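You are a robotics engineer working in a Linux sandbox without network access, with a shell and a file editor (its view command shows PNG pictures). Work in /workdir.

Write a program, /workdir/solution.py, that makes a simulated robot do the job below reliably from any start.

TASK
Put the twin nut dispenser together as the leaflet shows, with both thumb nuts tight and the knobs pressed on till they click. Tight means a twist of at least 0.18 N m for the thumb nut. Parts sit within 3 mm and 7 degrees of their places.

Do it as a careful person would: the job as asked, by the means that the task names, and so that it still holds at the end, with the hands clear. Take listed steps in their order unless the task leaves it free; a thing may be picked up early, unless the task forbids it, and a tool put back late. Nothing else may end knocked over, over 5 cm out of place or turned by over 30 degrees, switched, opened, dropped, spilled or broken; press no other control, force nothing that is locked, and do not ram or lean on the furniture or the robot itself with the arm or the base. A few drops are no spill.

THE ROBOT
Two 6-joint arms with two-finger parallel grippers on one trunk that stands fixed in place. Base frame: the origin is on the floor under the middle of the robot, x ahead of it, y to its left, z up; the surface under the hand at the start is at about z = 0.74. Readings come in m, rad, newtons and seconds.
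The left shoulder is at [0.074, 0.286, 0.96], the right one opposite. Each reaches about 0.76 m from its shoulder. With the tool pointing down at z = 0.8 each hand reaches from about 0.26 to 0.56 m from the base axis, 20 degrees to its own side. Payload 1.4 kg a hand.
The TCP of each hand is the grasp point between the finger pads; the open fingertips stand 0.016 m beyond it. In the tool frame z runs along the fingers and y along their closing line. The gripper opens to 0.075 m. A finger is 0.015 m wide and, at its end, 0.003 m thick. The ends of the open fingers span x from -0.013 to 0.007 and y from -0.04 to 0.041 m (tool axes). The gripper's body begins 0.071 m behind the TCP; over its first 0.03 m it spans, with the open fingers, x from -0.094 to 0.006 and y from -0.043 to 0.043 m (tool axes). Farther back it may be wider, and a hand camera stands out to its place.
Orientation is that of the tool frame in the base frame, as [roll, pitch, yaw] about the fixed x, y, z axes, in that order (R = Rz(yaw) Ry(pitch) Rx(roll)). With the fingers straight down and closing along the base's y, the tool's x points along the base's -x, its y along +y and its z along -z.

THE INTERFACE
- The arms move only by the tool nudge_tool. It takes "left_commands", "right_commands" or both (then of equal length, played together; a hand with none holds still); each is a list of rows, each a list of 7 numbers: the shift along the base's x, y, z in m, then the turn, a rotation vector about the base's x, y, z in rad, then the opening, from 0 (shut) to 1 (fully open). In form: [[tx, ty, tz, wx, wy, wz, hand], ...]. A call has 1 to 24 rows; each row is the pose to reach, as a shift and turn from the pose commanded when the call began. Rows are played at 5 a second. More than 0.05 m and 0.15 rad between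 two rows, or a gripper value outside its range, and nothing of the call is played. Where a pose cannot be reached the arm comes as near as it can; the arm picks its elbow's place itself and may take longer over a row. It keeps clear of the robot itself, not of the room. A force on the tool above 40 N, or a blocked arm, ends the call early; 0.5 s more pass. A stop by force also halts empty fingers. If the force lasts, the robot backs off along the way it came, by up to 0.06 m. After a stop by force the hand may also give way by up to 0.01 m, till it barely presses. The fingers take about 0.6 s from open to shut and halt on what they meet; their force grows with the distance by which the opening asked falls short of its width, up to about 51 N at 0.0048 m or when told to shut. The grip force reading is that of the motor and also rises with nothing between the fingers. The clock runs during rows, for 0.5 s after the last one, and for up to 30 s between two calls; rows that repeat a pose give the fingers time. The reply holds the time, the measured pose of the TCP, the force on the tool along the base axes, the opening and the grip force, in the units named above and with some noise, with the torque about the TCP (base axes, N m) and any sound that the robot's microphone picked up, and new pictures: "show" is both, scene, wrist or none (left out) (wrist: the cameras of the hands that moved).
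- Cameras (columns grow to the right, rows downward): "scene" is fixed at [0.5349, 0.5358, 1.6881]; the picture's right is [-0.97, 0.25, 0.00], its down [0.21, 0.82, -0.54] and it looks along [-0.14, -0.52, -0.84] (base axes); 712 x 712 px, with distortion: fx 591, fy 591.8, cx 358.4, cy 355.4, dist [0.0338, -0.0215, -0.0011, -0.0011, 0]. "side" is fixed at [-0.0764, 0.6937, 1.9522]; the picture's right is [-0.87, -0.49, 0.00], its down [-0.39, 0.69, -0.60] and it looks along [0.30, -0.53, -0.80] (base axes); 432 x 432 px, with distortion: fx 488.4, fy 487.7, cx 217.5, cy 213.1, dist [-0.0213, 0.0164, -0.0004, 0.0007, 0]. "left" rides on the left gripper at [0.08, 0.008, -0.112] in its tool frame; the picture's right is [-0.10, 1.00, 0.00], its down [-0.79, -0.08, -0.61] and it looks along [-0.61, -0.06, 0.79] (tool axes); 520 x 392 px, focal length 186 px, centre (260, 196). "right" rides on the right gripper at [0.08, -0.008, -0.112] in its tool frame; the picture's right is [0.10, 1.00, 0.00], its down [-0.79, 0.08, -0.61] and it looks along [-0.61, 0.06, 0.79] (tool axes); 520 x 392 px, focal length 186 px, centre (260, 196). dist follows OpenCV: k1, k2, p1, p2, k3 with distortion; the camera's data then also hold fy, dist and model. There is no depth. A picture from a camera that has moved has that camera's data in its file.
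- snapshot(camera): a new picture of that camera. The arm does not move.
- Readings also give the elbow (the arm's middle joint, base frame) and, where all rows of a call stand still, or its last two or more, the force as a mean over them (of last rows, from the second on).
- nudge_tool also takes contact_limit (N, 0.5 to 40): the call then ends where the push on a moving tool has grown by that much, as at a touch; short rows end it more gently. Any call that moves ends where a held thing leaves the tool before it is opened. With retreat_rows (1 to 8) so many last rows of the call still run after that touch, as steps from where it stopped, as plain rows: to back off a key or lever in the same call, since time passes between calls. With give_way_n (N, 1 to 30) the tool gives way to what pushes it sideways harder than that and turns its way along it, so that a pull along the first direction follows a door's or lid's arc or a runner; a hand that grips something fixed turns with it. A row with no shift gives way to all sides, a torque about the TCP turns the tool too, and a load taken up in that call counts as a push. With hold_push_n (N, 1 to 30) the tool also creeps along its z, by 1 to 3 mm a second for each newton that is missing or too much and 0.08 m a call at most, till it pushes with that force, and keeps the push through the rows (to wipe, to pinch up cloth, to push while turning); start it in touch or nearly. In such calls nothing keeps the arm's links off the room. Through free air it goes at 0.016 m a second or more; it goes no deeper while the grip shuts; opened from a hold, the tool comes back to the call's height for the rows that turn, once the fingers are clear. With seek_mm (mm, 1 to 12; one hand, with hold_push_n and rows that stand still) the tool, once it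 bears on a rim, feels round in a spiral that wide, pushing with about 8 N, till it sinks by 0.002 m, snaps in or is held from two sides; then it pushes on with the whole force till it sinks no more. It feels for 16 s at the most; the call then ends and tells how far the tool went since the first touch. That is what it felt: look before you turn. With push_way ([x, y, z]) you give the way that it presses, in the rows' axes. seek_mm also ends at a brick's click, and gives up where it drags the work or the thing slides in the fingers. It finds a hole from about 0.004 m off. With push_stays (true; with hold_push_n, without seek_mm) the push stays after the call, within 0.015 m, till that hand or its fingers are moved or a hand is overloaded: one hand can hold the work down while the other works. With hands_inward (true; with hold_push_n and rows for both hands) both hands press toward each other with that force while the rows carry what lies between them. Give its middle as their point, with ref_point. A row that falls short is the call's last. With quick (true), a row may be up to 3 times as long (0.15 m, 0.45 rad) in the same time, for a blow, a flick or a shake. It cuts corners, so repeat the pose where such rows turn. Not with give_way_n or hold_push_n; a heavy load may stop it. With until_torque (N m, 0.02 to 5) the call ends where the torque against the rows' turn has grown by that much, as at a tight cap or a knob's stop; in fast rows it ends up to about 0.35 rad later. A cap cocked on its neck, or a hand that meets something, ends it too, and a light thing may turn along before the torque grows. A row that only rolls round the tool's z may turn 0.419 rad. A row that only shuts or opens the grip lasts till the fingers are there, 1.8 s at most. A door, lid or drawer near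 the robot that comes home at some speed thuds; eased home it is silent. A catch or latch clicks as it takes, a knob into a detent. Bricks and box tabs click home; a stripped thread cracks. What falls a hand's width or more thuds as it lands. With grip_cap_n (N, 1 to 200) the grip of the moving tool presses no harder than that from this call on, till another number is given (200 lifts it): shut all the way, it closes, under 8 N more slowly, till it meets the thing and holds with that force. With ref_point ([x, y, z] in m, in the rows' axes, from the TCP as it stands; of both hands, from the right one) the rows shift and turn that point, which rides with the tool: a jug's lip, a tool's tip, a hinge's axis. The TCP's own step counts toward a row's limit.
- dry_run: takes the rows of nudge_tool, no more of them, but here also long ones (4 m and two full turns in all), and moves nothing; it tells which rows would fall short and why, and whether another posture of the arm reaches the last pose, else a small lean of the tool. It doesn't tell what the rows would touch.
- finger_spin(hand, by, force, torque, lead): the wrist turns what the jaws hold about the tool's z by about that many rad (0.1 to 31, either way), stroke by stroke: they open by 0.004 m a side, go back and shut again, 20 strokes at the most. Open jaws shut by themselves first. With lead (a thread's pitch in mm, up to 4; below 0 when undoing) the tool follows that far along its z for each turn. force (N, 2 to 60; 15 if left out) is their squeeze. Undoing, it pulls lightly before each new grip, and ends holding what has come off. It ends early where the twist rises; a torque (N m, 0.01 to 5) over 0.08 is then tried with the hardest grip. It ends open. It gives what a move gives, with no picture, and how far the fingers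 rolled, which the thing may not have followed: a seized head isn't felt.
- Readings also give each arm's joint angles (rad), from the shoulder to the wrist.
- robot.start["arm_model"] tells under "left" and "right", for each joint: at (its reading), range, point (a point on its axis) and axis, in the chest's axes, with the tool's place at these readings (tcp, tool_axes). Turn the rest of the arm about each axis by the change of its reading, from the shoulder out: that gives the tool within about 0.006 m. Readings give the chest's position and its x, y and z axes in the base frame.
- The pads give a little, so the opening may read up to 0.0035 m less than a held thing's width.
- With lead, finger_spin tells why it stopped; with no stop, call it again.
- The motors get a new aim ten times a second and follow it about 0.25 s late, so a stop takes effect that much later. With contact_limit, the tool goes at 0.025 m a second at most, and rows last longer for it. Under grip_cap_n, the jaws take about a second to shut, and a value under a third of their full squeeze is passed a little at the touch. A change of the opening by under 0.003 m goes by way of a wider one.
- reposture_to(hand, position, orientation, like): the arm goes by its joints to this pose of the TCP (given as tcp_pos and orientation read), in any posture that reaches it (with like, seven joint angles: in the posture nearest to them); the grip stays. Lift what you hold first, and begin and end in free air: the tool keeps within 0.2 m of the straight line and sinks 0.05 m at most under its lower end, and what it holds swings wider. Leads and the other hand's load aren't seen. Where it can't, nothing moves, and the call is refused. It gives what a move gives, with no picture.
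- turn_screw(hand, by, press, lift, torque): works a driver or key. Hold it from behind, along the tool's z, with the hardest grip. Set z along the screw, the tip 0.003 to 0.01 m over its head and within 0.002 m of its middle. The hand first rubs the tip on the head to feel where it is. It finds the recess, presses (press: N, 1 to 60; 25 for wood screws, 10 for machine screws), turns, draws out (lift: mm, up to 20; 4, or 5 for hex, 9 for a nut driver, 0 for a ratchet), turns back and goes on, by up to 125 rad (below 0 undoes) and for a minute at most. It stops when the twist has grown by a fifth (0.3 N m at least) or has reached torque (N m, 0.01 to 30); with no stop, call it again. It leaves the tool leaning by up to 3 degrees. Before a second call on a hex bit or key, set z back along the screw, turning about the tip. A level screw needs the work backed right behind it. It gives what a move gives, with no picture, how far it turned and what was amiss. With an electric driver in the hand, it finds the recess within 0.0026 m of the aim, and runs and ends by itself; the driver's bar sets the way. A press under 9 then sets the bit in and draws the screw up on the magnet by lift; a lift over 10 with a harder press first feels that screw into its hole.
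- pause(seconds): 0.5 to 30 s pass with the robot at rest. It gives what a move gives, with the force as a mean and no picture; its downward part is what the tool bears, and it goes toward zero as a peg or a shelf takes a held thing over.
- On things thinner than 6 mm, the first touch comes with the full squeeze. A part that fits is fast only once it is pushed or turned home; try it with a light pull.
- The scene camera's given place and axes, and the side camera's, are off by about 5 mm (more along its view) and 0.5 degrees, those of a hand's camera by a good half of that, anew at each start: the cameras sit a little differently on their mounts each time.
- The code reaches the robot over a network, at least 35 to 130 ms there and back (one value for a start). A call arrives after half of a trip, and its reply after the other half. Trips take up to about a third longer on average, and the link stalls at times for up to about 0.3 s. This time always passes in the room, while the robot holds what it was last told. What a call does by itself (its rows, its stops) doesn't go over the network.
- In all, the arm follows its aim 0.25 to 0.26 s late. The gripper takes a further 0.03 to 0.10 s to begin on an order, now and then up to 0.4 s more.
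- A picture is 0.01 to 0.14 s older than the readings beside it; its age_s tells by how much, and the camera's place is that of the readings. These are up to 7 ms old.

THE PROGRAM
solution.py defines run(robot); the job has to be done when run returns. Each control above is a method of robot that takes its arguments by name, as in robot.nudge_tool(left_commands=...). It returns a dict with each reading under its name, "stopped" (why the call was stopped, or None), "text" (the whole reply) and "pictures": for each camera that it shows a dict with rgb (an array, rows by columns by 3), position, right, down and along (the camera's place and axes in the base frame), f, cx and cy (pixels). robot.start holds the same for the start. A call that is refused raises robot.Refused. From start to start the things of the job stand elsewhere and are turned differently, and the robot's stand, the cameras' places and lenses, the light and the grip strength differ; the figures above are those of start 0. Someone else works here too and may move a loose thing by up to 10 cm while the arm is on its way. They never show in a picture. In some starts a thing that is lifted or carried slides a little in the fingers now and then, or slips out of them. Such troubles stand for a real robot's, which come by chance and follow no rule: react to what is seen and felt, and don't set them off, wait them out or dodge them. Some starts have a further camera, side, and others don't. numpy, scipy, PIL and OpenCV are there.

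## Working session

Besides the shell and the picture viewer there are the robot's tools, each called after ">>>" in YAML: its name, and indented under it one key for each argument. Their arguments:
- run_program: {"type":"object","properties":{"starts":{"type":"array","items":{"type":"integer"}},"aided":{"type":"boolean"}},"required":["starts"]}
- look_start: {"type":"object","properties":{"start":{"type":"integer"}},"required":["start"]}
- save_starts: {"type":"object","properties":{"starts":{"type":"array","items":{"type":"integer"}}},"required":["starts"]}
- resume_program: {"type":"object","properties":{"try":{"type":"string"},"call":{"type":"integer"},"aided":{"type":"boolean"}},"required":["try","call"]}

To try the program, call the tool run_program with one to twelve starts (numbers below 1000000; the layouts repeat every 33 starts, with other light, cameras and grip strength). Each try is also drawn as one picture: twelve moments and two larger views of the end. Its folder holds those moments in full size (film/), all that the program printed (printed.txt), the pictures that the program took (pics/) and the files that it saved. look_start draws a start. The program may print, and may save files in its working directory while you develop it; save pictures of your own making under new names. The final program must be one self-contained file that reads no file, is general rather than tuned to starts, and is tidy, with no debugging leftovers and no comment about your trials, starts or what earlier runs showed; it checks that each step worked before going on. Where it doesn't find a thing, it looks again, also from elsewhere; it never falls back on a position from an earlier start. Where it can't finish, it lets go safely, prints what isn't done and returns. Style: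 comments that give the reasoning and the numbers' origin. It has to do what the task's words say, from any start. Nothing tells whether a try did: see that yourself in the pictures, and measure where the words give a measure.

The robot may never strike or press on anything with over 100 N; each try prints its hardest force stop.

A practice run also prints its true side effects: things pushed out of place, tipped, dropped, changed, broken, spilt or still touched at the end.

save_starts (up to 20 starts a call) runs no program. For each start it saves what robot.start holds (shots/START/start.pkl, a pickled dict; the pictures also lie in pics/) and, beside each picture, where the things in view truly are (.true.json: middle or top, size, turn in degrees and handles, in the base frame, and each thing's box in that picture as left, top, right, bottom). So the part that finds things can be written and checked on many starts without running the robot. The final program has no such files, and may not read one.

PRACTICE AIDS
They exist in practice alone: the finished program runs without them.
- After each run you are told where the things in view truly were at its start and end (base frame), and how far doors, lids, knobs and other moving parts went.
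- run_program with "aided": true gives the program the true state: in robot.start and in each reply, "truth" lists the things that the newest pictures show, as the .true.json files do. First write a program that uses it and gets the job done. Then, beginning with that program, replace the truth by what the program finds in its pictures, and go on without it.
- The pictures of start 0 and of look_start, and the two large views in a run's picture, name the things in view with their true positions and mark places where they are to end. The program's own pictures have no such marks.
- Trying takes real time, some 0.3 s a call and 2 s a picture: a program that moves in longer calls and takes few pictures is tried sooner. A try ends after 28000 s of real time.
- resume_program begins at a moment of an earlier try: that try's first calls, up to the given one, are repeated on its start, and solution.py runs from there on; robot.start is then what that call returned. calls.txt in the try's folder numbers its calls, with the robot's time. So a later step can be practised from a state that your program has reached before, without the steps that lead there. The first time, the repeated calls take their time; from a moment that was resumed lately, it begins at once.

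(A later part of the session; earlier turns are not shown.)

View /workdir/v/a.png

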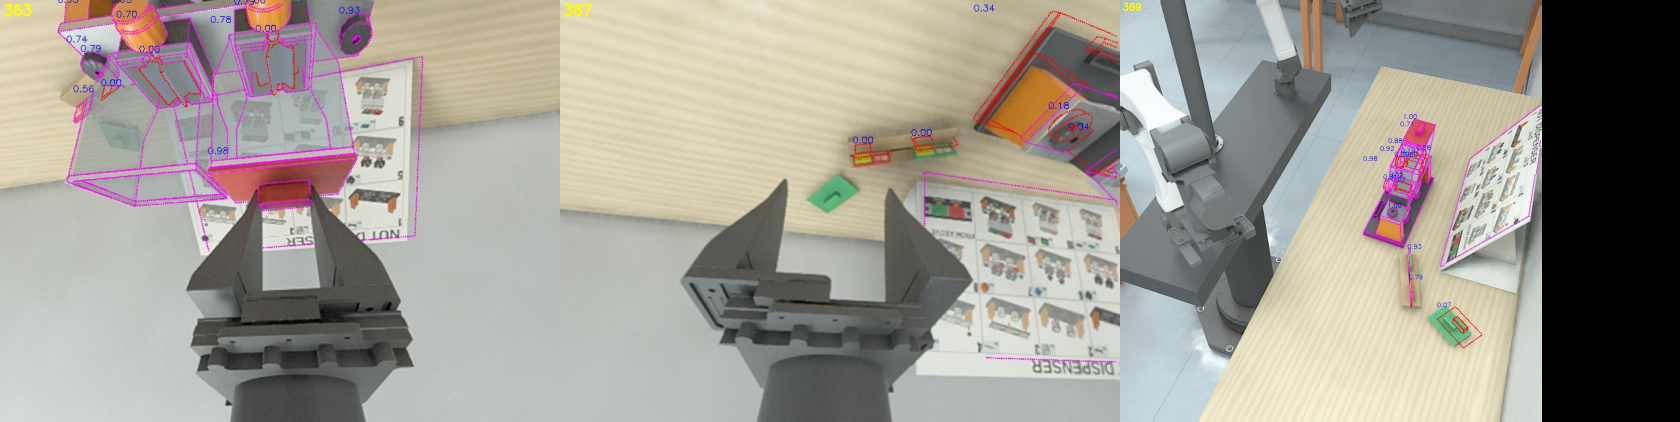

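```bash
cd /workdir; cat src/40_world.py src/65_eyes.py
```

```text
# ------------------------------------------------------------------ the robot's picture of the room

# Large things first: what they explain of a picture is not mistaken for a smaller one.
KIT = [STAND, LEAFLET, PLATE, RED_LID, GREEN_LID, HOUSING, HOUSING, WHEEL, WHEEL, HOPPER, HOPPER, RACK, CUP, CUP,
       KNOB, KNOB, NUT, NUT]
# These run roughly along the table, and have colours and sizes that nothing else has.
ALONG = STAND, RACK
# These are modelled only well enough to keep clear of them.
SCENERY = LEAFLET, RACK


class World:
    LOST, SEEN, SURE = 0.22, 0.62, 0.75

    def __init__(self, start):
        self.belief = Belief()
        self.arms = {name: self.belief.add(Arm(name, start), Arm.PRIOR) for name in ("left", "right")}
        for arm in self.arms.values():
            self.drift(arm, np.inf)
        self.cameras, self.woods, self.table, self.votes = {}, {}, None, []
        self.kit = [self.belief.add(Body(kind, np.eye(4)), np.zeros(6)) for kind in KIT]
        self.stand, self.rack = self.of(STAND)[0], self.of(RACK)[0]
        for kind, x in (GREEN_TICKET, -43), (RED_TICKET, 43):
            self.kit.append(self.belief.add(Body(kind, at(x, 0, 8), self.rack), spread((3, 1, 0.3), (2, 0.2, 1.5))))

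    @property
    def bodies(self):
        """Those whose place is known."""
        return [body for body in self.kit if body.root().trust]

    def of(self, kind):
        return [body for body in self.kit if body.kind is kind]

    def missing(self, trust=0):
        return [body for body in self.kit if not body.parent and body.trust <= trust]

    def drift(self, arm, way):
        """After the tool has gone this way (m), less is known of its wobble."""
        kept = np.exp(-way / 0.15)
        slot = slice(arm.slot.start + 15, arm.slot.stop)
        P = self.belief.P
        P[slot] *= kept
        P[:, slot] *= kept
        P[slot, slot] += np.diag(Arm.WOBBLE ** 2 * (1 - kept ** 2))
        arm.errors[15:] *= kept

    def read(self, reply):
        for arm in self.arms.values():
            before = arm.told
            arm.read(reply)
            step = difference(arm.told, before)
            self.drift(arm, norm(step[:3]) + 0.2 * norm(step[3:]))

    def lay(self, body, pose, shift, turn):
        """The body lies on the table at about this pose (mm, degrees)."""
        body.parent, body.home, body.local = None, None, pose
        self.belief.forget(body, spread((shift, shift, 0.2), (0.1, 0.1, turn)), frame(body.middle()))

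    def mislay(self, body):
        """The body has fallen, somewhere near its last place."""
        self.lay(body, planar(*body.middle()[:2], TABLE + body.kind.rest, 0), 30, 0)
        body.trust, body.fallen = 0, True

    def refute(self, body):
        """The body is not where it seemed to be."""
        body.refuted.append(body.middle())
        body.trust = 0
        if body.parent:
            self.mislay(body)

    def take(self, arm, body, grip):
        """The body is between the pads now, and has squared itself to them."""
        tool = arm.pose()
        self.belief.attach(body, arm, body.pose())
        self.belief.loosen(body, spread((0.5, 5, 0.3), (4, 1, 8)), tool)
        self.belief.impose(body, tool @ inverse(grip.T), spread((np.inf, 0.8, np.inf), (1, np.inf, 1)), tool)
        arm.held, arm.grip, arm.target, body.home = body, grip, None, None

    def settle(self, body, seat):
        """The body sits in this seat, within the play that it has there. A wheel also slides and turns on its shaft."""
        play = spread((0.7, 2, 0.4), (0.7, 9, 1.5)) if body.kind is WHEEL else spread((1.2, 1.2, 0.4), (1, 1.4, 2))
        self.belief.impose(body, seat.pose(), play, seat.pose())
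        # A nut still has to go down its thread.
        body.home = None if body.kind is NUT else seat

    def stir(self, body, size=1.0):
        """The body may have slid: between the pads, in its seat or on the table."""
        if isinstance(body.parent, Arm):
            # It slides where its weight or a seat pushes it, and swings about the line between the pads.
            pinch = body.parent.pose() @ PINCH
            self.belief.loosen(body, size * spread(0.5, (2, 9, 2)), pinch)
            self.belief.loosen(body, np.sqrt(size) * spread((0, 0, 5), 0), frame(pinch[:3, 3]))
            self.belief.loosen(body, size * spread((0, 0, 2), 0))
        elif body.parent:
            self.belief.loosen(body, size * spread(3.5, (4, 20, 4) if body.kind is WHEEL else 4))
            if body.home:
                self.settle(body, body.home)
        else:
            turn = min(10, 0.4 / body.kind.radius)
            self.belief.loosen(body, size * spread((8, 8, 0), (0, 0, turn)), frame(body.middle()))

    def view(self, name, picture):
        view, arm = View(picture), self.arms.get(name)
        if name not in self.cameras:
            # How far the cameras sit from their told places is given with the robot's description.
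            mount = Node(inverse(arm.told) @ view.T, arm) if arm else Node(view.T)
            self.cameras[name] = self.belief.add(mount, spread(2.7, 0.3) if arm else spread((5, 5, 9), 0.5))
        view.camera = self.cameras[name]
        view.T = view.camera.pose()
        view.blockers = [TRUNK_SHAPE] + [shape for other in self.arms.values() for shape in other.shapes(other is arm)]
        self.woods[name] = view.wood_colour(self.woods.get(name))
        view.classify(self.woods[name])
        return view

    def fit(self, view, fingers=False):
        """Fits the bodies to a view. Gives, for each that it should show, how well it bears the body out and how
        much that counts."""
        shown = [body for body in self.bodies if self.in_view(view, body)]
        fitted, blockers = [body for body in shown if body.kind not in SCENERY], view.blockers
        if fingers:
            meshes = [kind.mesh for kind in FINGERS]
            view.blockers = [s for s in blockers if s[0] not in meshes or norm(s[1][:3, 3] - view.T[:3, 3]) > 0.17]
            fitted += view.camera.parent.fingers()
        fit = Fit(self.belief, view, fitted, [body for body in shown if body not in fitted])
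        view.blockers, seen, weight = blockers, {}, {}
        for body in [body for body in shown if body in fit.support]:
            colour, visible = colours(view, body.kind, body.pose(), [b.shape() for b in shown if b is not body])
            if visible > 0.25:
                seen[body] = fit.support[body] * ramp(colour, 0.1, 0.45)
                weight[body] = 0.6 * ramp(visible, 0.3, 0.8) * ramp(fit.length[body], 0, 120)
        return seen, weight

    def comb(self, view, body):
        """Tries all the ways (mm, degrees) in which a held part can have slid and swung, and moves it to the best."""
        pinch = body.parent.pose() @ PINCH
        pivot, (along, across, deep) = pinch[:3, 3], pinch[:3, :3].T
        x, z, swing = np.mgrid[-10:11, -10:11, -20:21:2].reshape(3, -1, 1)
        steps = np.c_[(x * along + z * deep) * MM, swing * DEG * across]
        outline = Outline(view, *body.shape(), [b.shape() for b in self.bodies if b is not body])
        step = steps[(outline.rate(view, steps, pivot, 1.5) - 0.1 * (x ** 2 + z ** 2 + swing ** 2 / 2)[:, 0]).argmax()]
        body.local = inverse(body.parent.pose()) @ frame(pivot) @ stepped(step) @ shifted(body.pose(), -pivot)
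        self.stir(body, 0.2)

    def retry(self, view, fingers, old, bodies, shake, gain):
        """Shakes the bodies and fits anew. That is kept only if one of them then fits well, and better by this gain."""
        saved = self.belief.saved()
        for body in bodies:
            shake(body)
        new = self.fit(view, fingers)
        if any(new[0].get(body, 0) > max(old[0].get(body, 0) + gain, Fit.GOOD) for body in bodies):
            return new
        self.belief.restore(saved)
        view.T = view.camera.pose()
        return old

    def absorb(self, name, picture, watched=(), fingers=False):
        """Takes in a picture. The watched bodies are sought farther off if they do not fit where they were."""
        view, arm = self.view(name, picture), self.arms.get(name)
        held = arm and arm.held
        before = held and held.local
        seen, weight = self.fit(view, fingers)
        slid = [body for body in watched if seen.get(body, 1) < (max(0.6, arm.fitted - 0.12) if body is held else 0.6)]
        if slid:
            seen, weight = self.retry(view, fingers, (seen, weight), slid, self.stir, 0.02)
        if held in slid and seen.get(held, 1) < 0.6:
            seen, weight = self.retry(view, fingers, (seen, weight), [held], lambda body: self.comb(view, body), 0.15)
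        # A held part that fits this badly is more likely to be hard to see than to be where the fit has put it.
        if seen.get(held, 1) < 0.35:
            held.local = before
        if arm:
            arm.fitted = seen.get(held, 0)
        # A picture that fits nothing may be at fault itself.
        if any(quality > Fit.GOOD and body.root() is not view.camera.root() for body, quality in seen.items()):
            for body in seen:
                judged = self.rack if body.parent is self.rack else body
                if judged.trust and not judged.parent:
                    judged.trust += weight[body] * (seen[body] - judged.trust) * (1 if judged is body else 0.5)
                    judged.trust *= judged.trust > self.LOST
        return view, seen

    @staticmethod
    def in_view(view, body):
        local = apply(inverse(view.T), body.middle())
        size = view.f * body.kind.radius / max(local[2], 0.02)
        return local[2] > -body.kind.radius and size > 6 and view.inside(view.pixels(local), -1.5 * size - 15)

    def with_load(self, body):
        """One shape for a body and all that it carries."""
        parts = [(b.kind, inverse(body.pose()) @ b.pose()) for b in self.kit if b.root() is body]
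        if len(parts) == 1:
            return body.kind
        solids = [placed(solid, frame(T[:3, 3] / MM, T[:3, :3])) for kind, T in parts for solid in kind.solids]
        return Kind(body.kind.name, solids)

    def refit(self, view, bodies):
        fitted = [body for body in self.bodies if body.root() in bodies and body.kind not in SCENERY]
        if fitted:
            Fit(self.belief, view, fitted, [body for body in self.bodies if body not in fitted])

    def review(self, view, body):
        """Corrects a bare body on the table if a close view shows that it lies otherwise. Tells whether it did."""
        if body.parent or self.with_load(body) is not body.kind or not (body.fallen or body.kind.name in RIVALS):
            return False
        search = Search(view, self.table, [b.shape() for b in self.bodies if b is not body])
        if body.fallen:
            region = np.repeat(body.middle()[:2], 2) + np.tile((-0.03, 0.03), 2)
            quality, pose = search.find(body.kind, region, rests(body.kind, True), most=5)
            wrong = quality > max(Fit.GOOD, search.check(body.kind, body.pose())[0] + 0.06)
        else:
            quality, pose = search.settle(body.kind, body.pose())
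            wrong = quality > Fit.GOOD and norm(difference(pose, body.pose()) / spread(40, 50)) > 1
        if wrong:
            self.lay(body, pose, 3, 3)
            self.refit(view, [body])
        return wrong

    def clashes(self, body):
        """Whether the middle of a part on the table lies in another thing. Then it is a piece of that, wrongly seen."""
        others = [b for b in self.bodies if b.root() is not body and not isinstance(b.root(), Arm)
                  and b.root().trust >= min(body.trust, self.SEEN)]
        gaps = [abs(apply(inverse(b.pose()), body.middle()) - box.mean(1)) - np.diff(box)[:, 0] / 2
                for b in others for box in b.kind.boxes]
        return body.kind not in (STAND, *SCENERY) and any(gap.max() < 4 * MM for gap in gaps)

    def vote(self, view, leaflet):
        """The leaflet stands behind the stand, along the table. Its white is that of the wall and of the hoppers,
        so one view may well misplace it: it is put where the most of ten views agree."""
        x, y = self.stand.pose()[:2, 3]
        search = Search(view, (-9, 9, -9, 9), [b.shape() for b in self.bodies if b.root().trust > self.SURE])
        quality, pose = search.find(LEAFLET, (x + 0.06, x + 0.25, y - 0.25, y + 0.25), [np.eye(4)], [-np.pi / 2], most=4)
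        if quality > 0.25:
            self.votes.append((quality, pose))
            backing = [own + sum(q for q, other in self.votes if norm((T - other)[:3, 3]) < 0.03) for own, T in self.votes]
            self.lay(leaflet, self.votes[np.argmax(backing)][1], 12, 0)
            leaflet.trust = self.SEEN if len(self.votes) < 10 else 1

    def discover(self, view, least):
        """Places the missing bodies that fit the view at least so well, and doubtful ones that fit better elsewhere."""
        if self.table is None:
            self.table = view.table()
        search, found = None, []
        for body in self.missing(self.SURE):
            if body.trust and self.clashes(body):
                self.refute(body)
            if body is not self.stand and not self.stand.trust:
                break
            if body.kind is LEAFLET:
                self.vote(view, body)
                search = None
            elif not (body.trust and body is self.stand):
                search = search or Search(view, self.table, [b.shape() for b in self.bodies])
                kind, region, y = self.with_load(body), self.table.copy(), self.stand.pose()[1, 3]
                # Farther along the table lies somebody else's work.
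                region[2:] = np.clip(region[2:], y - 0.7, y + 0.7) if self.stand.trust else region[2:]
                yaws = (np.arange(-49, 50, 7) - 90) * DEG if body.kind in ALONG else None
                quality, pose = search.find(kind, region, rests(body.kind, body.fallen), yaws, refuted=body.refuted)
                quality = np.sqrt(quality) if body.kind in ALONG else quality
                if quality > max(least, body.trust + 0.15):
                    self.lay(body, pose, 12, 6 if kind.period or body.fallen else 0)
                    body.trust = quality
                    found.append(body)
                    search.explain([(kind.mesh, pose)])
        self.refit(view, found)


# ------------------------------------------------------------------ looking

def polar(arm, azimuth, radius, height, tilt):
    """A tool pose in front of an arm's foot; the azimuth (degrees) counts away from the other arm."""
    return (frame(arm.foot * (1, 1, 0)) @ hinge(2, -arm.side * azimuth * DEG) @ frame((radius, 0, height))
            @ hinge(1, -tilt * DEG) @ DOWN)


# From these poses the hands' cameras cover the table, and pass 0.1 m above the tallest part.
SURVEY = [(-45, 0.30, 1.0, 0), (-15, 0.36, 1.02, 12), (10, 0.24, 0.98, -5), (30, 0.36, 1.02, 12), (60, 0.30, 1.0, 0)]
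PARK = 35, 0.2, 1.05, 10


class Eyes(Mover):
    def look(self, camera, *watched, fingers=False):
        """Takes in the last reply's picture from this camera, or else a new one."""
        picture = self.pictures.pop(camera, None) or self.robot.snapshot(camera=camera)["pictures"][camera]
        self.view, seen = self.world.absorb(camera, picture, watched, fingers)
        return seen

    def park(self, *arms):
        for arm in arms:
            if norm(arm.pose()[:3, 3] - polar(arm, *PARK)[:3, 3]) > 0.05:
                self.travel(arm, polar(arm, *PARK))

    def use(self, arm):
        """Gets the other arm out of the way."""
        self.park(*[other for other in self.world.arms.values() if other is not arm])

    def fixed_cameras(self):
        return [camera for camera in ("scene", "side") if camera in self.robot.start["pictures"]]

    def overview(self, least):
        """Searches the pictures of the fixed cameras."""
        for camera in self.fixed_cameras():
            self.look(camera)
            self.world.discover(self.view, least)

    def tour(self, least, done=lambda: False):
        """Searches the table with both hands' cameras."""
        arms = self.world.arms
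        for poses in zip(SURVEY, SURVEY[::-1]):
            if not done():
                self.both([polar(arm, *pose) for arm, pose in zip(arms.values(), poses)], show="wrist")
                for name in arms:
                    self.look(name, fingers=True)
                    self.world.discover(self.view, least)

    def inspect(self, point, least):
        """Searches round a point of the table from close by."""
        arm = min(self.world.arms.values(), key=lambda a: norm((point - a.foot)[:2]))
        x, y, _ = point - arm.foot
        self.use(arm)
        # The camera looks 37 degrees ahead of the fingers.
        radius = np.clip(np.hypot(x, y) - 0.12, 0.2, 0.44)
        pose = polar(arm, np.clip(-arm.side * np.arctan2(y, x) / DEG, -80, 80), radius, 0.94, 0)
        room = Room(self.world, arm)
        for rise in 0, 0.05, 0.1:
            if room.clearance(arm.solve(shifted(pose, rise * EZ)[None])[0], OPEN)[0] > 0.03:
                self.travel(arm, shifted(pose, rise * EZ), OPEN, show="wrist")
                self.look(arm.name)
                self.world.discover(self.view, least)
                break

    def survey(self):
        """The first look round: it finds the kit, and shows how the arms and cameras differ from their readings."""
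        world = self.world
        self.overview(0.55)
        for name in world.arms:
            self.look(name, fingers=True)
        self.both([polar(arm, *PARK) for arm in world.arms.values()], show="scene")
        self.overview(0.55)
        self.tour(0.55)
        self.locate([world.stand])
        # Only small features tell the stand's front from its back.
        self.inspect(world.stand.middle(), 0.55)
        world.review(self.view, world.stand)
        self.confirm(world.kit)

    def confirm(self, bodies):
        """Has a close look at those of the bodies that the pictures have not borne out well."""
        for body in bodies:
            if 0 < body.trust < World.SURE and not body.parent and body.kind not in SCENERY:
                self.inspect(body.middle(), 0.55)
                # One that is still in doubt is sought anew, and this place counts for less.
                if body.trust and not self.world.review(self.view, body) and body.trust < 0.7:
                    if credit(body.middle(), body.refuted) == 1 and not body.fallen and body.kind is not STAND:
                        self.world.refute(body)

    def locate(self, bodies, needed=True):
        """Looks until these bodies are found: where they were last, from the fixed cameras, then all over."""
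        world = self.world

        def lost():
            return [body.root() for body in bodies if not body.root().trust]

        sought = lost()
        for least in 0.55, 0.42, 0.3:
            for body in lost():
                if body in lost() and body.middle()[2] > TABLE / 2:
                    body.fallen |= least < 0.5
                    self.inspect(body.middle(), least)
            if lost():
                self.park(*world.arms.values())
                self.overview(least)
                self.tour(least, lambda: not lost())
            if not lost():
                self.confirm(sought)
                sought = lost()
        if needed and lost():
            raise Trouble("cannot find the " + lost()[0].kind.name)
```

```bash
cd /workdir; cat src/30_vision.py; sed -n '/^class Belief/,/^class Arm/p' src/25_arm.py
```

```text
# ------------------------------------------------------------------ pictures

class View:
    """One picture, freed of lens distortion, with the camera's pose T (x right, y down, z along)."""

    def __init__(self, picture):
        rgb = np.ascontiguousarray(picture["rgb"])
        self.f, self.c = float(picture["f"]), np.array([picture["cx"], picture["cy"]], float) - 0.5
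        if "dist" in picture:
            K = np.array([[self.f, 0, self.c[0]], [0, self.f, self.c[1]], [0, 0, 1]])
            given = K.copy()
            given[1, 1] = picture["fy"]
            maps = cv2.initUndistortRectifyMap(given, np.array(picture["dist"], float), None, K,
                                               rgb.shape[1::-1], cv2.CV_32FC1)
            rgb = cv2.remap(rgb, *maps, cv2.INTER_CUBIC, borderMode=cv2.BORDER_REPLICATE)
        self.rgb = rgb
        self.size = np.array(rgb.shape[1::-1])
        u, _, vt = np.linalg.svd(np.array([picture["right"], picture["down"], picture["along"]]).T)
        self.T = frame(picture["position"], u @ vt)
        # The power lifts the weak edges of the black parts.
        self.tone = cv2.GaussianBlur(255 * (rgb.astype(np.float32) / 255) ** 0.8, (0, 0), 0.6)
        self.camera, self.blockers, self.looks, self.distances, self.near = None, [], {}, None, {}

    def pixels(self, local):
        return local[..., :2] / np.maximum(local[..., 2:], 1e-4) * self.f + self.c

    def project(self, points):
        return self.pixels(apply(inverse(self.T), points))

    def rays(self, pixels):
        return np.c_[(pixels - self.c) / self.f, np.ones(len(pixels))]

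    def at_height(self, pixels, z):
        way = self.rays(np.atleast_2d(pixels)) @ self.T[:3, :3].T
        return self.T[:3, 3] + way * ((z - self.T[2, 3]) / np.minimum(way[:, 2], -1e-3))[:, None]

    def inside(self, pixels, margin=2):
        return np.all((pixels > margin) & (pixels < self.size - 1 - margin), axis=-1)

    def wood_colour(self, before):
        """The table's colour in this picture, which is much like the one before. A camera's cast can be as strong as
        the wood's own tint, so at first it is the yellowest of the common colours where the table has to be."""
        grid = np.mgrid[0:self.size[0]:4, 0:self.size[1]:4].reshape(2, -1).T
        x, y, _ = self.at_height(grid, TABLE).T
        colours = self.rgb[grid[:, 1], grid[:, 0]].astype(float)
        colours = colours[(x > 0.25) & (x < 0.7) & (abs(y) < 0.8) & (colours[:, 2] > 45)]
        tints = np.log(colours[:, :1] + 8) - np.log(colours[:, 1:] + 8)
        if before is None:
            counts = KDTree(tints[::5]).query_ball_point(tints[::5], 0.04, return_length=True)
            before = colours[::5][np.argmax(tints[::5, 1] + 9 * (counts > 0.4 * counts.max()))]
        red, yellow = (tints - np.log((before[0] + 8) / (before[1:] + 8))).T
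        wood = (abs(red) < 0.12) & (yellow > -0.14) & (yellow < 0.3)
        return np.median(colours[wood], 0) if wood.sum() > 500 else before

    def table(self):
        """The table's extent (x0, x1, y0, y1), as far as this picture shows it."""
        x, y = np.mgrid[0.1:1.1:0.005, -1.1:1.1:0.005]
        pixels = self.project(np.stack([x, y, np.full_like(x, TABLE)], -1))
        wood = cv2.morphologyEx(np.uint8((read(self.looks[WOOD], pixels) > 0.5) & self.inside(pixels)),
                                cv2.MORPH_OPEN, np.ones((7, 7))) > 0
        x, y = x[wood.sum(1) > 12, 0], y[0, wood.sum(0) > 12]
        return np.array([x[0], x[-1], y[0], y[-1]])

    def classify(self, wood):
        """How much each pixel looks like each material. Measuring against the table's colour takes out
        the light and the camera's cast; grey things then lie at a = -0.12, b = 0.22."""
        colour = cv2.GaussianBlur(self.rgb.astype(np.float32), (0, 0), 0.7) + 8
        r, g, b = np.log(colour / (wood + 8).astype(np.float32)).transpose(2, 0, 1)
        a, b, light = r - g, b - g, (r + g + b) / 3
        looks = {RED: ramp(a, 0.15, 0.4) * ramp(b + 0.3 * a, -0.1, 0.1),
                 ORANGE: ramp(a, 0.12, 0.3) * ramp(b + 0.3 * a, 0, -0.2),
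                 GREEN: ramp(a, -0.2, -0.45) * ramp(b, 0.2, 0.05), BLUE: ramp(a, -0.2, -0.35) * ramp(b, 0.32, 0.48),
                 YELLOW: ramp(abs(a + 0.03), 0.25, 0.12) * ramp(b, -0.2, -0.45)}
        plain = 1 - np.minimum(sum(looks.values()), 1)
        grey = ramp(b - a, 0.08, 0.22)
        looks[BLACK] = plain * ramp(light + 0.5 * (1 - grey), -0.2, -0.65)
        looks[WHITE] = looks[METAL] = looks[CLEAR] = plain * grey * ramp(light, -1.1, -0.7)
        looks[WOOD] = plain * (1 - grey) * ramp(light, -1.4, -1.0)
        self.looks = looks

    def nearness(self, sigma):
        """For eight directions, how near each pixel is to an edge that runs that way,
        less what the clutter around it would give by chance."""
        if self.distances is None:
            smooth = cv2.GaussianBlur(self.tone, (0, 0), 0.6)
            grey = smooth.mean(2, keepdims=True)
            channels = np.concatenate([grey, 1.4 * (smooth - grey)], axis=2)
            gx, gy = (cv2.Sobel(channels, cv2.CV_32F, *order) for order in ((1, 0), (0, 1)))
            xx, yy, xy = (np.einsum("ijk,ijk->ij", u, v) for u, v in ((gx, gx), (gy, gy), (gx, gy)))
            angle, size = 0.5 * np.arctan2(2 * xy, xx - yy), np.sqrt(xx + yy)
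            edges = cv2.Canny((size * np.cos(angle)).astype(np.int16), (size * np.sin(angle)).astype(np.int16),
                              30, 50, L2gradient=True) > 0
            self.distances = []
            for k in range(8):
                free = np.ones(edges.shape, np.uint8)
                free[edges] = abs(wrap(angle[edges] - k * np.pi / 8, np.pi)) > 0.3
                self.distances.append(np.minimum(cv2.distanceTransform(free, cv2.DIST_L2, 3) * 8, 255).astype(np.uint8))
        if sigma not in self.near:
            table = np.exp(-0.5 * (np.arange(256) / 8 / sigma) ** 2).astype(np.float32)
            maps = [cv2.LUT(d, table) for d in self.distances]
            self.near[sigma] = np.array([m - 0.7 * cv2.blur(m, (31, 31)) for m in maps])
        return self.near[sigma]


def read(image, pixels):
    """Bilinear lookup at pixels of shape (rows, columns, 2)."""
    return cv2.remap(image, pixels.astype(np.float32), None, cv2.INTER_LINEAR, borderMode=cv2.BORDER_REPLICATE)


def cast(view, shapes, pixels, through=CLEAR):
    """Depth, normal and material of the nearest surface behind each pixel, and which shape it is."""
    rays = view.rays(pixels).astype(np.float32)
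    near = np.zeros(len(rays), np.float32)
    normals, stuff, owner = np.zeros((len(rays), 3)), np.full(len(rays), NOTHING), np.full(len(rays), -1)
    to_camera = inverse(view.T)
    for index, (mesh, T) in enumerate(shapes):
        T = to_camera @ T
        points = apply(T, mesh.points)
        chosen = np.arange(len(rays))
        if points[:, 2].min() > 0.005:
            spots = view.pixels(points)
            chosen = np.flatnonzero(np.all((pixels >= spots.min(0)) & (pixels <= spots.max(0)), axis=1))
        if not len(chosen) or points[:, 2].max() < 0.005:
            continue
        a, b, c = points[mesh.faces].transpose(1, 0, 2)
        spans = np.cross(b, c), np.cross(c, a), np.cross(a, b)
        volume = np.einsum("ij,ij->i", a, spans[0])
        front = np.flatnonzero((volume < -1e-15) & (mesh.stuff != through))
        if not len(front):
            continue
        # A ray's weights on a triangle's corners are all positive where it hits; they sum to 1 / depth.
        w = [rays[chosen] @ (span[front] / volume[front, None]).T.astype(np.float32) for span in spans]
        nearness = (w[0] + w[1] + w[2]) * (np.minimum(np.minimum(w[0], w[1]), w[2]) > -1e-4)
        face = nearness.argmax(1)
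        nearness = nearness[np.arange(len(face)), face]
        nearer = nearness > near[chosen]
        chosen, face = chosen[nearer], front[face[nearer]]
        near[chosen], owner[chosen] = nearness[nearer], index
        normals[chosen], stuff[chosen] = mesh.normals[face] @ T[:3, :3].T, mesh.stuff[face]
    return 1 / np.maximum(near, 0.01), normals, stuff, owner


class Outline:
    """Points along the edges of one shape that a view should show, past the other shapes."""

    def __init__(self, view, mesh, pose, others=(), spacing=2.5):
        T = inverse(view.T) @ pose
        points = apply(T, mesh.points)
        a, b = points[mesh.edges[:, 0]], points[mesh.edges[:, 1]]
        facing = np.einsum("ikj,ij->ik", mesh.normals[mesh.edges[:, 2:]] @ T[:3, :3].T, a) < 0
        clear = mesh.stuff[mesh.edges[:, 2]] == CLEAR
        shown = (facing[:, 0] != facing[:, 1]) | (mesh.sharp & (facing[:, 0] | clear))
        shown = np.flatnonzero(shown & (np.minimum(a[:, 2], b[:, 2]) > 0.004))
        length = np.minimum(np.linalg.norm(view.pixels(a[shown]) - view.pixels(b[shown]), axis=1), 600)
        count = np.maximum(np.round(length / spacing), length > 0.8).astype(int)
        edge = np.repeat(shown, count)
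        t = (np.arange(len(edge)) - np.repeat(np.cumsum(count) - count, count) + 0.5) / np.repeat(count, count)
        t = t * a[edge, 2] / (t * a[edge, 2] + (1 - t) * b[edge, 2])
        start, end = mesh.points[mesh.edges[edge, 0]], mesh.points[mesh.edges[edge, 1]]
        self.own = start + t[:, None] * (end - start)
        self.way = (end - start) / np.linalg.norm(end - start, axis=1, keepdims=True)
        self.length, self.clear = np.repeat(length / np.maximum(count, 1), count), clear[edge]
        self.update(view, pose)
        self.keep(view.inside(self.pixel))
        # Look just beside each point: the edge shows if nothing is in front and its two sides differ.
        beside = np.vstack([self.pixel - 0.4 * self.normal, self.pixel + 0.4 * self.normal])
        depth, normal, stuff, owner = cast(view, [(mesh, pose), *others, *view.blockers], beside)
        depth, normal, owner = depth.reshape(2, -1), normal.reshape(2, -1, 3), owner.reshape(2, -1)
        self.sides = stuff.reshape(2, -1).T
        z = self.local[:, 2]
        slack = 0.3 * MM + 2.0 * z / view.f
        # The shape's own surface, where it is seen at a grazing angle, may be much nearer than its edge.
        free = ((depth > z - 2.5 * slack) | (owner == 0)) & (self.sides.T != VAGUE)
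        free = free.all(0) & (depth.max(0) > z - slack)
        hit = view.rays(beside).reshape(2, -1, 3) * depth[..., None]
        differ = (((normal[0] * normal[1]).sum(1) < 0.93) | (abs(((hit[0] - hit[1]) * normal[0]).sum(1)) > MM)
                  | (self.sides[:, 0] != self.sides[:, 1]) | self.clear)
        # On the shape's rim: +1 where the normal points out of it, -1 where it points in.
        self.outward = (owner[0] == 0).astype(float) - (owner[1] == 0)
        self.plain = (self.sides[:, 0] != self.sides[:, 1]) | self.clear
        self.crease = abs(depth[0] - depth[1]) < 2 * slack
        self.keep(free & differ)
        if len(self.length) > 8:
            self.keep(~self.shadowed())

    def shadowed(self):
        """The creases that run so close beside an edge in depth that they would be drawn onto it."""
        others = KDTree(self.pixel).query(self.pixel, 8)[1]
        way = self.pixel[others] - self.pixel[:, None]
        across = abs((way * self.normal[:, None]).sum(2))
        beside = (across > 0.5) & (across < 3.2) & ((way ** 2).sum(2) - across ** 2 < 2.5)
        parallel = abs((self.normal[others] * self.normal[:, None]).sum(2)) > 0.9
        return self.crease & (beside & parallel & ~self.crease[others]).any(1)

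    def keep(self, chosen):
        for name, value in vars(self).items():
            setattr(self, name, value[chosen])

    def update(self, view, pose):
        self.world = apply(pose, self.own)
        self.local = apply(inverse(view.T), self.world)
        self.pixel = view.pixels(self.local)
        way = self.way @ pose[:3, :3].T @ view.T[:3, :3]
        tangent = way[:, :2] * self.local[:, 2:] - self.local[:, :2] * way[:, 2:]
        self.normal = tangent[:, ::-1] * [-1, 1] / (np.linalg.norm(tangent, axis=1, keepdims=True) + 1e-12)

    def gradient(self, view, pivot):
        """How far each point moves along its normal, in pixels, for a rigid step about the pivot."""
        x, z = self.local[:, :2], self.local[:, 2:]
        G = np.c_[self.normal, -(self.normal * x).sum(1, keepdims=True) / z] * view.f / z @ view.T[:3, :3].T
        return np.c_[G, np.cross(self.world - pivot, G)]

    def match(self, view, sigma):
        """How far along its normal each point's edge is in the picture, and the belief in that."""
        reach = np.ceil(2.5 * sigma)
        s = np.arange(-reach - 2, reach + 2.01, 0.5)
        line = self.pixel[:, None] + s[:, None] * self.normal[:, None]
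        along = (self.normal[:, ::-1] * [-1, 1])[:, None]
        colour = sum(read(view.tone, line + k * along) for k in (-1, 0, 1)) / 3
        step = colour[:, 4:-2] - colour[:, 2:-4]
        grey = step.mean(2, keepdims=True)
        strength = np.sqrt(grey[..., 0] ** 2 + 2 * ((step - grey) ** 2).sum(2))
        left, mid, right = strength[:, :-2], strength[:, 1:-1], strength[:, 2:]
        place = s[4:-4] + 0.25 * np.clip((right - left) / np.maximum(2 * mid - left - right, 1e-6), -1, 1)
        quality = (mid > left) * (mid >= right) * mid ** 2 / (mid ** 2 + 7.0 ** 2) * (1 + np.minimum(mid, 60) / 60) / 2
        # The colours beside a step should be those of the model, and black is darker than what lies beside it.
        for stuff in set(self.sides.ravel()) - {NOTHING}:
            look = read(view.looks[stuff], line)
            for side, beside in enumerate((look[:, 1:-7], look[:, 7:-1])):
                quality *= np.where(self.sides[:, side, None] == stuff, 0.3 + 0.7 * ramp(beside, 0, 0.6), 1)
        lighter = np.diff((self.sides != BLACK).astype(int), axis=1)
        quality *= np.where(lighter * grey[:, 1:-1, 0] < -0.3 * mid, 0.1, 1)
        weight = quality * np.exp(-0.5 * (place / sigma) ** 2)
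        total = weight.sum(1)
        return (weight * place).sum(1) / (total + 1e-9), total / (total + 0.08)

    def support(self, view):
        """The share of the outline that the picture shows."""
        shift, belief = self.match(view, 1.0)
        return np.average(ramp(belief, 0.2, 0.7) * (abs(shift) < 1.2), weights=self.length * self.plain)

    def rate(self, view, steps, pivot, sigma):
        """How well the points sit on the picture's edges after each rigid step about the pivot."""
        pick = slice(None, None, 1 + len(self.length) // 120)
        to_camera = view.T[:3, :3].T
        turns = (to_camera @ Rotation.from_rotvec(steps[:, 3:]).as_matrix()).astype(np.float32)
        local = (self.world[pick] - pivot).astype(np.float32) @ turns.transpose(0, 2, 1)
        local += ((pivot + steps[:, :3] - view.T[:3, 3]) @ to_camera.T)[:, None]
        pixel = np.clip(np.rint(view.pixels(local)), 0, view.size - 1).astype(int)
        direction = np.rint(np.arctan2(self.normal[pick, 1], self.normal[pick, 0]) / (np.pi / 8)).astype(int) % 8
        weight = (self.length * np.where(self.clear, 0.5, np.where(self.plain, 1, 0.4)))[pick] * pick.step
        return view.nearness(sigma)[direction, pixel[..., 1], pixel[..., 0]] @ weight


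def anneal(score, covariance, sigmas, count=360):
    """Particle search, coarse to fine, for the step that scores best among those that the covariance allows."""
    values, vectors = np.linalg.eigh(covariance)
    root = vectors * np.sqrt(np.maximum(values, 0))
    random = np.random.default_rng(0)
    z = random.standard_normal((3 * count, len(root)))
    z[0] = 0
    stride = 0.5
    for sigma in np.repeat(sigmas, 2):
        value = score(z @ root.T, sigma) - 1.5 * (z ** 2).sum(1)
        best = z[np.argsort(-value)[:count // 12]]
        z = np.repeat(best, 12, axis=0)
        z = np.vstack([best, z + stride * random.standard_normal(z.shape) * random.random((len(z), 1))])
        stride *= 0.75
    return best[0] @ root.T


class Fit:
    """Brings the belief into line with one picture. Afterwards, support[body] is the share of
    the body's outline that the picture shows, for those bodies of which a length (pixels) should be in view."""

    GOOD = 0.5

    def __init__(self, belief, view, bodies, others):
        self.belief, self.view, self.camera = belief, view, view.camera
        self.bodies, self.everything = bodies, [*bodies, *others]
        self.change, self.P = np.zeros(Belief.SIZE), belief.P
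        self.trace()
        self.search()
        self.refine((2, 1.4))
        self.trace()
        self.support = {body: outline.support(view) for body, outline in self.outlines.items()}
        self.length = {body: outline.length[outline.plain].sum() for body, outline in self.outlines.items()}
        for body in [b for b in self.outlines if self.support[b] < self.GOOD]:
            del self.outlines[body]
        self.refine((1.2, 1))
        belief.P = self.P

    def trace(self):
        self.view.T = self.camera.pose()
        shapes = {body: body.shape() for body in self.everything}
        self.outlines = {}
        for body in self.bodies:
            outline = Outline(self.view, *shapes[body], [shape for b, shape in shapes.items() if b is not body])
            if outline.length[outline.plain].sum() > 25:
                self.outlines[body] = outline

    def relative(self, body, pivot):
        """The body's motion against the camera, about the pivot."""
        return adjoint(frame(-pivot)) @ (body.motion() - self.camera.motion())

    def blur(self, body, P):
        """The doubt about where the body's outline is in the picture, in pixels."""
        G = self.outlines[body].gradient(self.view, np.zeros(3)) @ self.relative(body, np.zeros(3))
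        return np.sqrt(((G @ P) * G).sum(1).mean())

    def search(self):
        """Where the doubt is too wide for the edges to be followed, searches: first for the camera
        (with all that it does not carry), then for each body that is still in doubt."""
        view, found = self.view, {}
        apart = [b for b in self.outlines if b.root() is not self.camera.root()]
        if apart and min(self.blur(b, self.P) for b in apart) > 1.5:
            pivot = view.T[:3, 3]
            spreads = [J @ self.P @ J.T for J in (self.relative(b, pivot) for b in apart)]
            step = anneal(lambda s, sigma: sum(self.outlines[b].rate(view, s, pivot, sigma) for b in apart),
                          min(spreads, key=np.trace), (6, 4, 2.5))
            for body in apart:
                shift = self.outlines[body].gradient(view, pivot) @ step
                found[body] = self.evidence(body, shift, np.ones(len(shift)), 3.0)
            self.solve(found.values())
            self.trace()
        for body in sorted(self.outlines, key=lambda b: -self.outlines[b].length.sum()):
            blur = self.blur(body, self.P)
            if blur > 1.5:
                outline, pivot = self.outlines[body], body.middle()
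                J = self.relative(body, pivot)
                step = anneal(lambda s, sigma: outline.rate(view, s, pivot, sigma), J @ self.P @ J.T,
                              (6, 4, 2.5, 1.5) if blur > 4 else (2.5, 1.5), 180)
                shift = outline.gradient(view, pivot) @ step
                found[body] = self.evidence(body, shift, np.ones(len(shift)), 1.5)
                self.solve(found.values())

    def evidence(self, body, shift, weight, slack):
        """What shifts of the body's outline say about the errors, as an information matrix and vector.

        Neighbouring points err together, so a floor is set under the doubt: slack pixels for the
        whole outline, and as much for its swelling, which blur and sharpening bring about."""
        outline, pivot = self.outlines[body], body.middle()
        G = np.c_[outline.gradient(self.view, pivot), outline.outward]
        weight = weight * outline.length / 2
        H, g = G.T @ (G * weight[:, None]), G.T @ (weight * shift)
        H[6, 6] += 1 / (1.5 * slack) ** 2
        H, g = H[:6, :6] - np.outer(H[:6, 6], H[6, :6]) / H[6, 6], g[:6] - H[:6, 6] * g[6] / H[6, 6]
        pixel = slack * norm(pivot - self.view.T[:3, 3]) / self.view.f + 0.1 * MM
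        # A held part looks the same in every picture, so what its size says of its distance must not add up.
        sight = np.r_[pivot - self.view.T[:3, 3], 0, 0, 0] * (0.05 if body.root() is self.camera.root() else 0.01)
        floor = np.diag(np.repeat([pixel, pixel / body.kind.radius], 3) ** 2) + np.outer(sight, sight)
        damp = np.linalg.inv(np.eye(6) + H @ floor)
        J = self.relative(body, pivot)
        information = J.T @ damp @ H @ J
        return information, J.T @ damp @ g + information @ self.change

    def solve(self, evidence):
        self.P = self.belief.narrowed(sum((H for H, _ in evidence), np.zeros_like(self.P)))
        change = self.P @ sum((g for _, g in evidence), np.zeros(Belief.SIZE))
        self.belief.correct(change - self.change)
        self.change = change
        self.view.T = self.camera.pose()
        for body, outline in self.outlines.items():
            outline.update(self.view, body.pose())

    def refine(self, sigmas):
        for sigma in sigmas:
            self.solve([self.evidence(body, *outline.match(self.view, sigma), 0.2)
                        for body, outline in self.outlines.items()])
class Belief:
    """One Kalman filter over the arms' errors, the cameras' mounts and the parts' poses."""

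    SIZE = 2 * 21 + 6 * (4 + 20)

    def __init__(self):
        self.P = np.zeros((self.SIZE, self.SIZE))
        self.nodes = []

    def add(self, node, sd):
        start = self.nodes[-1].slot.stop if self.nodes else 0
        node.slot = slice(start, start + len(sd))
        self.nodes.append(node)
        self.loosen(node, sd)
        return node

    def forget(self, node, sd, about=None):
        self.P[node.slot], self.P[:, node.slot] = 0, 0
        self.loosen(node, sd, about)

    def loosen(self, node, sd, about=None):
        """Adds doubt: sd is given in the node's own axes, or in those of the pose about."""
        root = np.diag(sd) if about is None else adjoint(inverse(node.pose()) @ about) * sd
        self.P[node.slot, node.slot] += root @ root.T

    def correct(self, change):
        for node in self.nodes:
            node.correct(change[node.slot])

    def saved(self):
        return self.P.copy(), [vars(node).copy() for node in self.nodes]

    def restore(self, saved):
        self.P = saved[0].copy()
        for node, state in zip(self.nodes, saved[1]):
            vars(node).update(state)

    def attach(self, body, parent, pose):
        """From now on the body, at this pose, moves with this parent (None: the table)."""
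        F = np.eye(self.SIZE)
        F[body.slot] = adjoint(inverse(pose)) @ (body.motion() - (parent.motion() if parent else 0))
        self.P = F @ self.P @ F.T
        body.parent, body.local = parent, inverse(parent.pose()) @ pose if parent else pose

    def impose(self, body, pose, sd, about):
        """Takes in that the body has this pose on its parent; sd is infinite where that is not known."""
        rows = adjoint(inverse(about) @ body.pose()) / sd[:, None]
        miss = step_of(inverse(about) @ pose @ inverse(body.pose()) @ about) / sd
        H = np.zeros_like(self.P)
        H[body.slot, body.slot] = rows.T @ rows
        self.P = self.narrowed(H)
        self.correct(self.P[:, body.slot] @ rows.T @ miss)

    def narrowed(self, information):
        P = np.linalg.solve(np.eye(self.SIZE) + self.P @ information, self.P)
        return (P + P.T) / 2


# ------------------------------------------------------------------ the arms
# Lengths and joint ranges are those of robot.start["arm_model"]; the left arm mirrors the right.

LIMITS = np.array([[-2.583, 3.019], [-1.536, 2.059], [0.035, 3.054], [-1.536, 1.536], [0.035, 3.107], [-2.059, 2.059]])
UPPER, FORE, CRANK, WRIST = 0.264, 0.245, 0.06, 0.074
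DOWN = turned(np.pi * EY)
FLANGE = at(-44, 0, -166.3) @ DOWN
OPEN = 0.075
# The middle of the fingertips' pads.
PINCH = at(-1, 0, 7)
# Measured on this robot, joint by joint: how far the command has to lead (rad) before friction lets the joint
# follow, how far from its aim the joint then comes to rest, and its torque (N m) for each rad that it trails.
BAND = np.array([7, 17, 12, 12, 10, 8]) * 1e-3
SCATTER = np.array([2.5, 4, 6, 3, 2.5, 2]) * 1e-3
STIFFNESS = np.array([80, 80, 80, 10, 10, 10])
# A finger as the hand's camera shows it, in mm: z, x of its far edge, y of its inner and outer face.
FIN = [(-66, -85, 3.5, 26.5), (-50, -63, 3, 24), (-25, -42, 2, 14.3), (-12, -29, 1, 7.7), (-4, -21, 0.3, 6.2),
       (6, -13, 0.1, 4.1), (14.4, -4, 0, 2.5)]
FINGERS = [Kind("finger", [loft(BLACK, *[rectangle(6.2 - x, y1 - y0, z, (6.2 + x) / 2, s * (y0 + y1) / 2)
                                         for z, x, y0, y1 in FIN]),
                           block(VAGUE, -96, 9, *sorted((0, s * 32)), -82, -62)]) for s in (1, -1)]
# Boxes round the upper arm, forearm, wrist and hand, to tell what they hide in a picture.
HIDING = {1: Mesh(block(VAGUE, -50, 50, -55, 55, -50, 310)), 2: Mesh(block(VAGUE, -50, 290, -48, 48, -20, 110)),
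          3: Mesh(block(VAGUE, -50, 105, -50, 50, -115, 45)),
          5: Mesh(block(VAGUE, -96, 10, -48, 48, -108, -66), block(VAGUE, -84, -4, -40, 40, -175, -100))}
CAMERA_CASE = Mesh(block(VAGUE, 0, 102, -26, 26, -145, -92))
# Balls (x, y, z, radius) that fill the same links of the left arm and one finger, to keep them clear of the room.
# The links' are 5 mm too thick, since they are placed less exactly than the fingers.
BALLS = {
    2: [(x, 0, 60, 47) for x in (0, 60, 120, 180, 245)],
    3: [(0, 0, -50, 47), (62, 0, -74, 47)],
    5: [(x, y, -87, 22) for x in (-10, -44, -78) for y in (-28, 0, 28)]
    + [(-44, 0, -122, 41), (-44, 0, -160, 41), (85, 8, -118, 21), (55, 6, -122, 13), (25, 4, -125, 13)]}
# At its root, a finger's far edge juts out to the whole width of the hand.
FIN_BALLS = np.array([(x, (y0 + y1) / 2, z, (y1 - y0) / 2) for z, far, y0, y1 in [*FIN, (-38, -53, 2.5, 19)]
                      for x in np.linspace(far + (y1 - y0) / 2, 6.2 - (y1 - y0) / 2, 3)]
                     + [(x, y, z, r) for x, z, r in ((-64, -52, 10), (-78, -58, 9), (-88, -58, 9)) for y in (11, 19)]) * MM
# The robot's own deck, pole and the arms' feet, in the base frame.
TRUNK = np.array([(-82, 163, -433, 433, 798, 862), (-100, 0, -50, 50, 862, 1700),
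                  (15, 105, 255, 345, 862, 950), (15, 105, -345, -255, 862, 950)])
TRUNK_SHAPE = Mesh(*[block(VAGUE, *box) for box in TRUNK]), np.eye(4)


def links(side, q):
    """Frames of the six links for joint angles q (or a stack of them); the last is the tool's."""
    q = np.moveaxis(q, -1, 0)
    frames = [hinge(2, side * q[0], (0.06, -0.3 * side, 0.96))]
    for joint in (hinge(1, q[1], (0.02, 0, 0)), hinge(1, q[2] - np.pi / 2, (0, 0, UPPER)),
                  hinge(1, q[3] - np.pi / 2, (FORE, 0, CRANK)), hinge(0, side * (np.pi / 2 - q[4]), (0, 0, -WRIST)),
                  hinge(2, -side * q[5]) @ FLANGE):
        frames.append(frames[-1] @ joint)
    return frames


def angles(side, T):
    """Joint angles for tool poses T, and the length that the arm has to spare (below 0: out of reach)."""
    T = T @ inverse(FLANGE)
    x, y, z = np.moveaxis(T[..., :3, 3] - (0.06, -0.3 * side, 0.96), -1, 0)
    azimuth = np.arctan2(y, x)
    T = hinge(2, -azimuth) @ T
    pitch, lean = np.arctan2(T[..., 0, 2], T[..., 2, 2]), -np.arcsin(np.clip(T[..., 1, 2], -1, 1))
    T = hinge(0, -lean) @ hinge(1, -pitch) @ T
    out, up = np.hypot(x, y) + WRIST * np.sin(pitch) - 0.02, z + WRIST * np.cos(pitch)
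    far, fore = np.hypot(out, up), np.hypot(FORE, CRANK)
    shoulder = np.arctan2(out, up) - np.arccos(np.clip((UPPER ** 2 + far ** 2 - fore ** 2) / (2 * UPPER * far), -1, 1))
    elbow = np.arccos(np.clip((far ** 2 - UPPER ** 2 - fore ** 2) / (2 * UPPER * fore), -1, 1)) + np.arctan2(CRANK, FORE)
    q = [side * azimuth, shoulder, elbow, wrap(pitch - shoulder - elbow + np.pi), np.pi / 2 - side * lean,
         -side * np.arctan2(T[..., 1, 0], T[..., 0, 0])]
    return np.stack(q, -1), UPPER + fore - far


def levers(q):
    """How strongly the arm's weight bends the shoulder, elbow and wrist."""
    fore = q[..., 1] + q[..., 2] - np.pi / 2
    hand = -0.12 * np.sin(fore + q[..., 3] - np.pi / 2)
    reach = FORE * np.cos(fore) + CRANK * np.sin(fore)
    zero = np.zeros_like(hand)
    return np.stack([zero, UPPER * np.sin(q[..., 1]) + 0.6 * reach + 0.3 * hand, reach + 0.6 * hand, hand, zero, zero], -1)


class Arm(Node):
```

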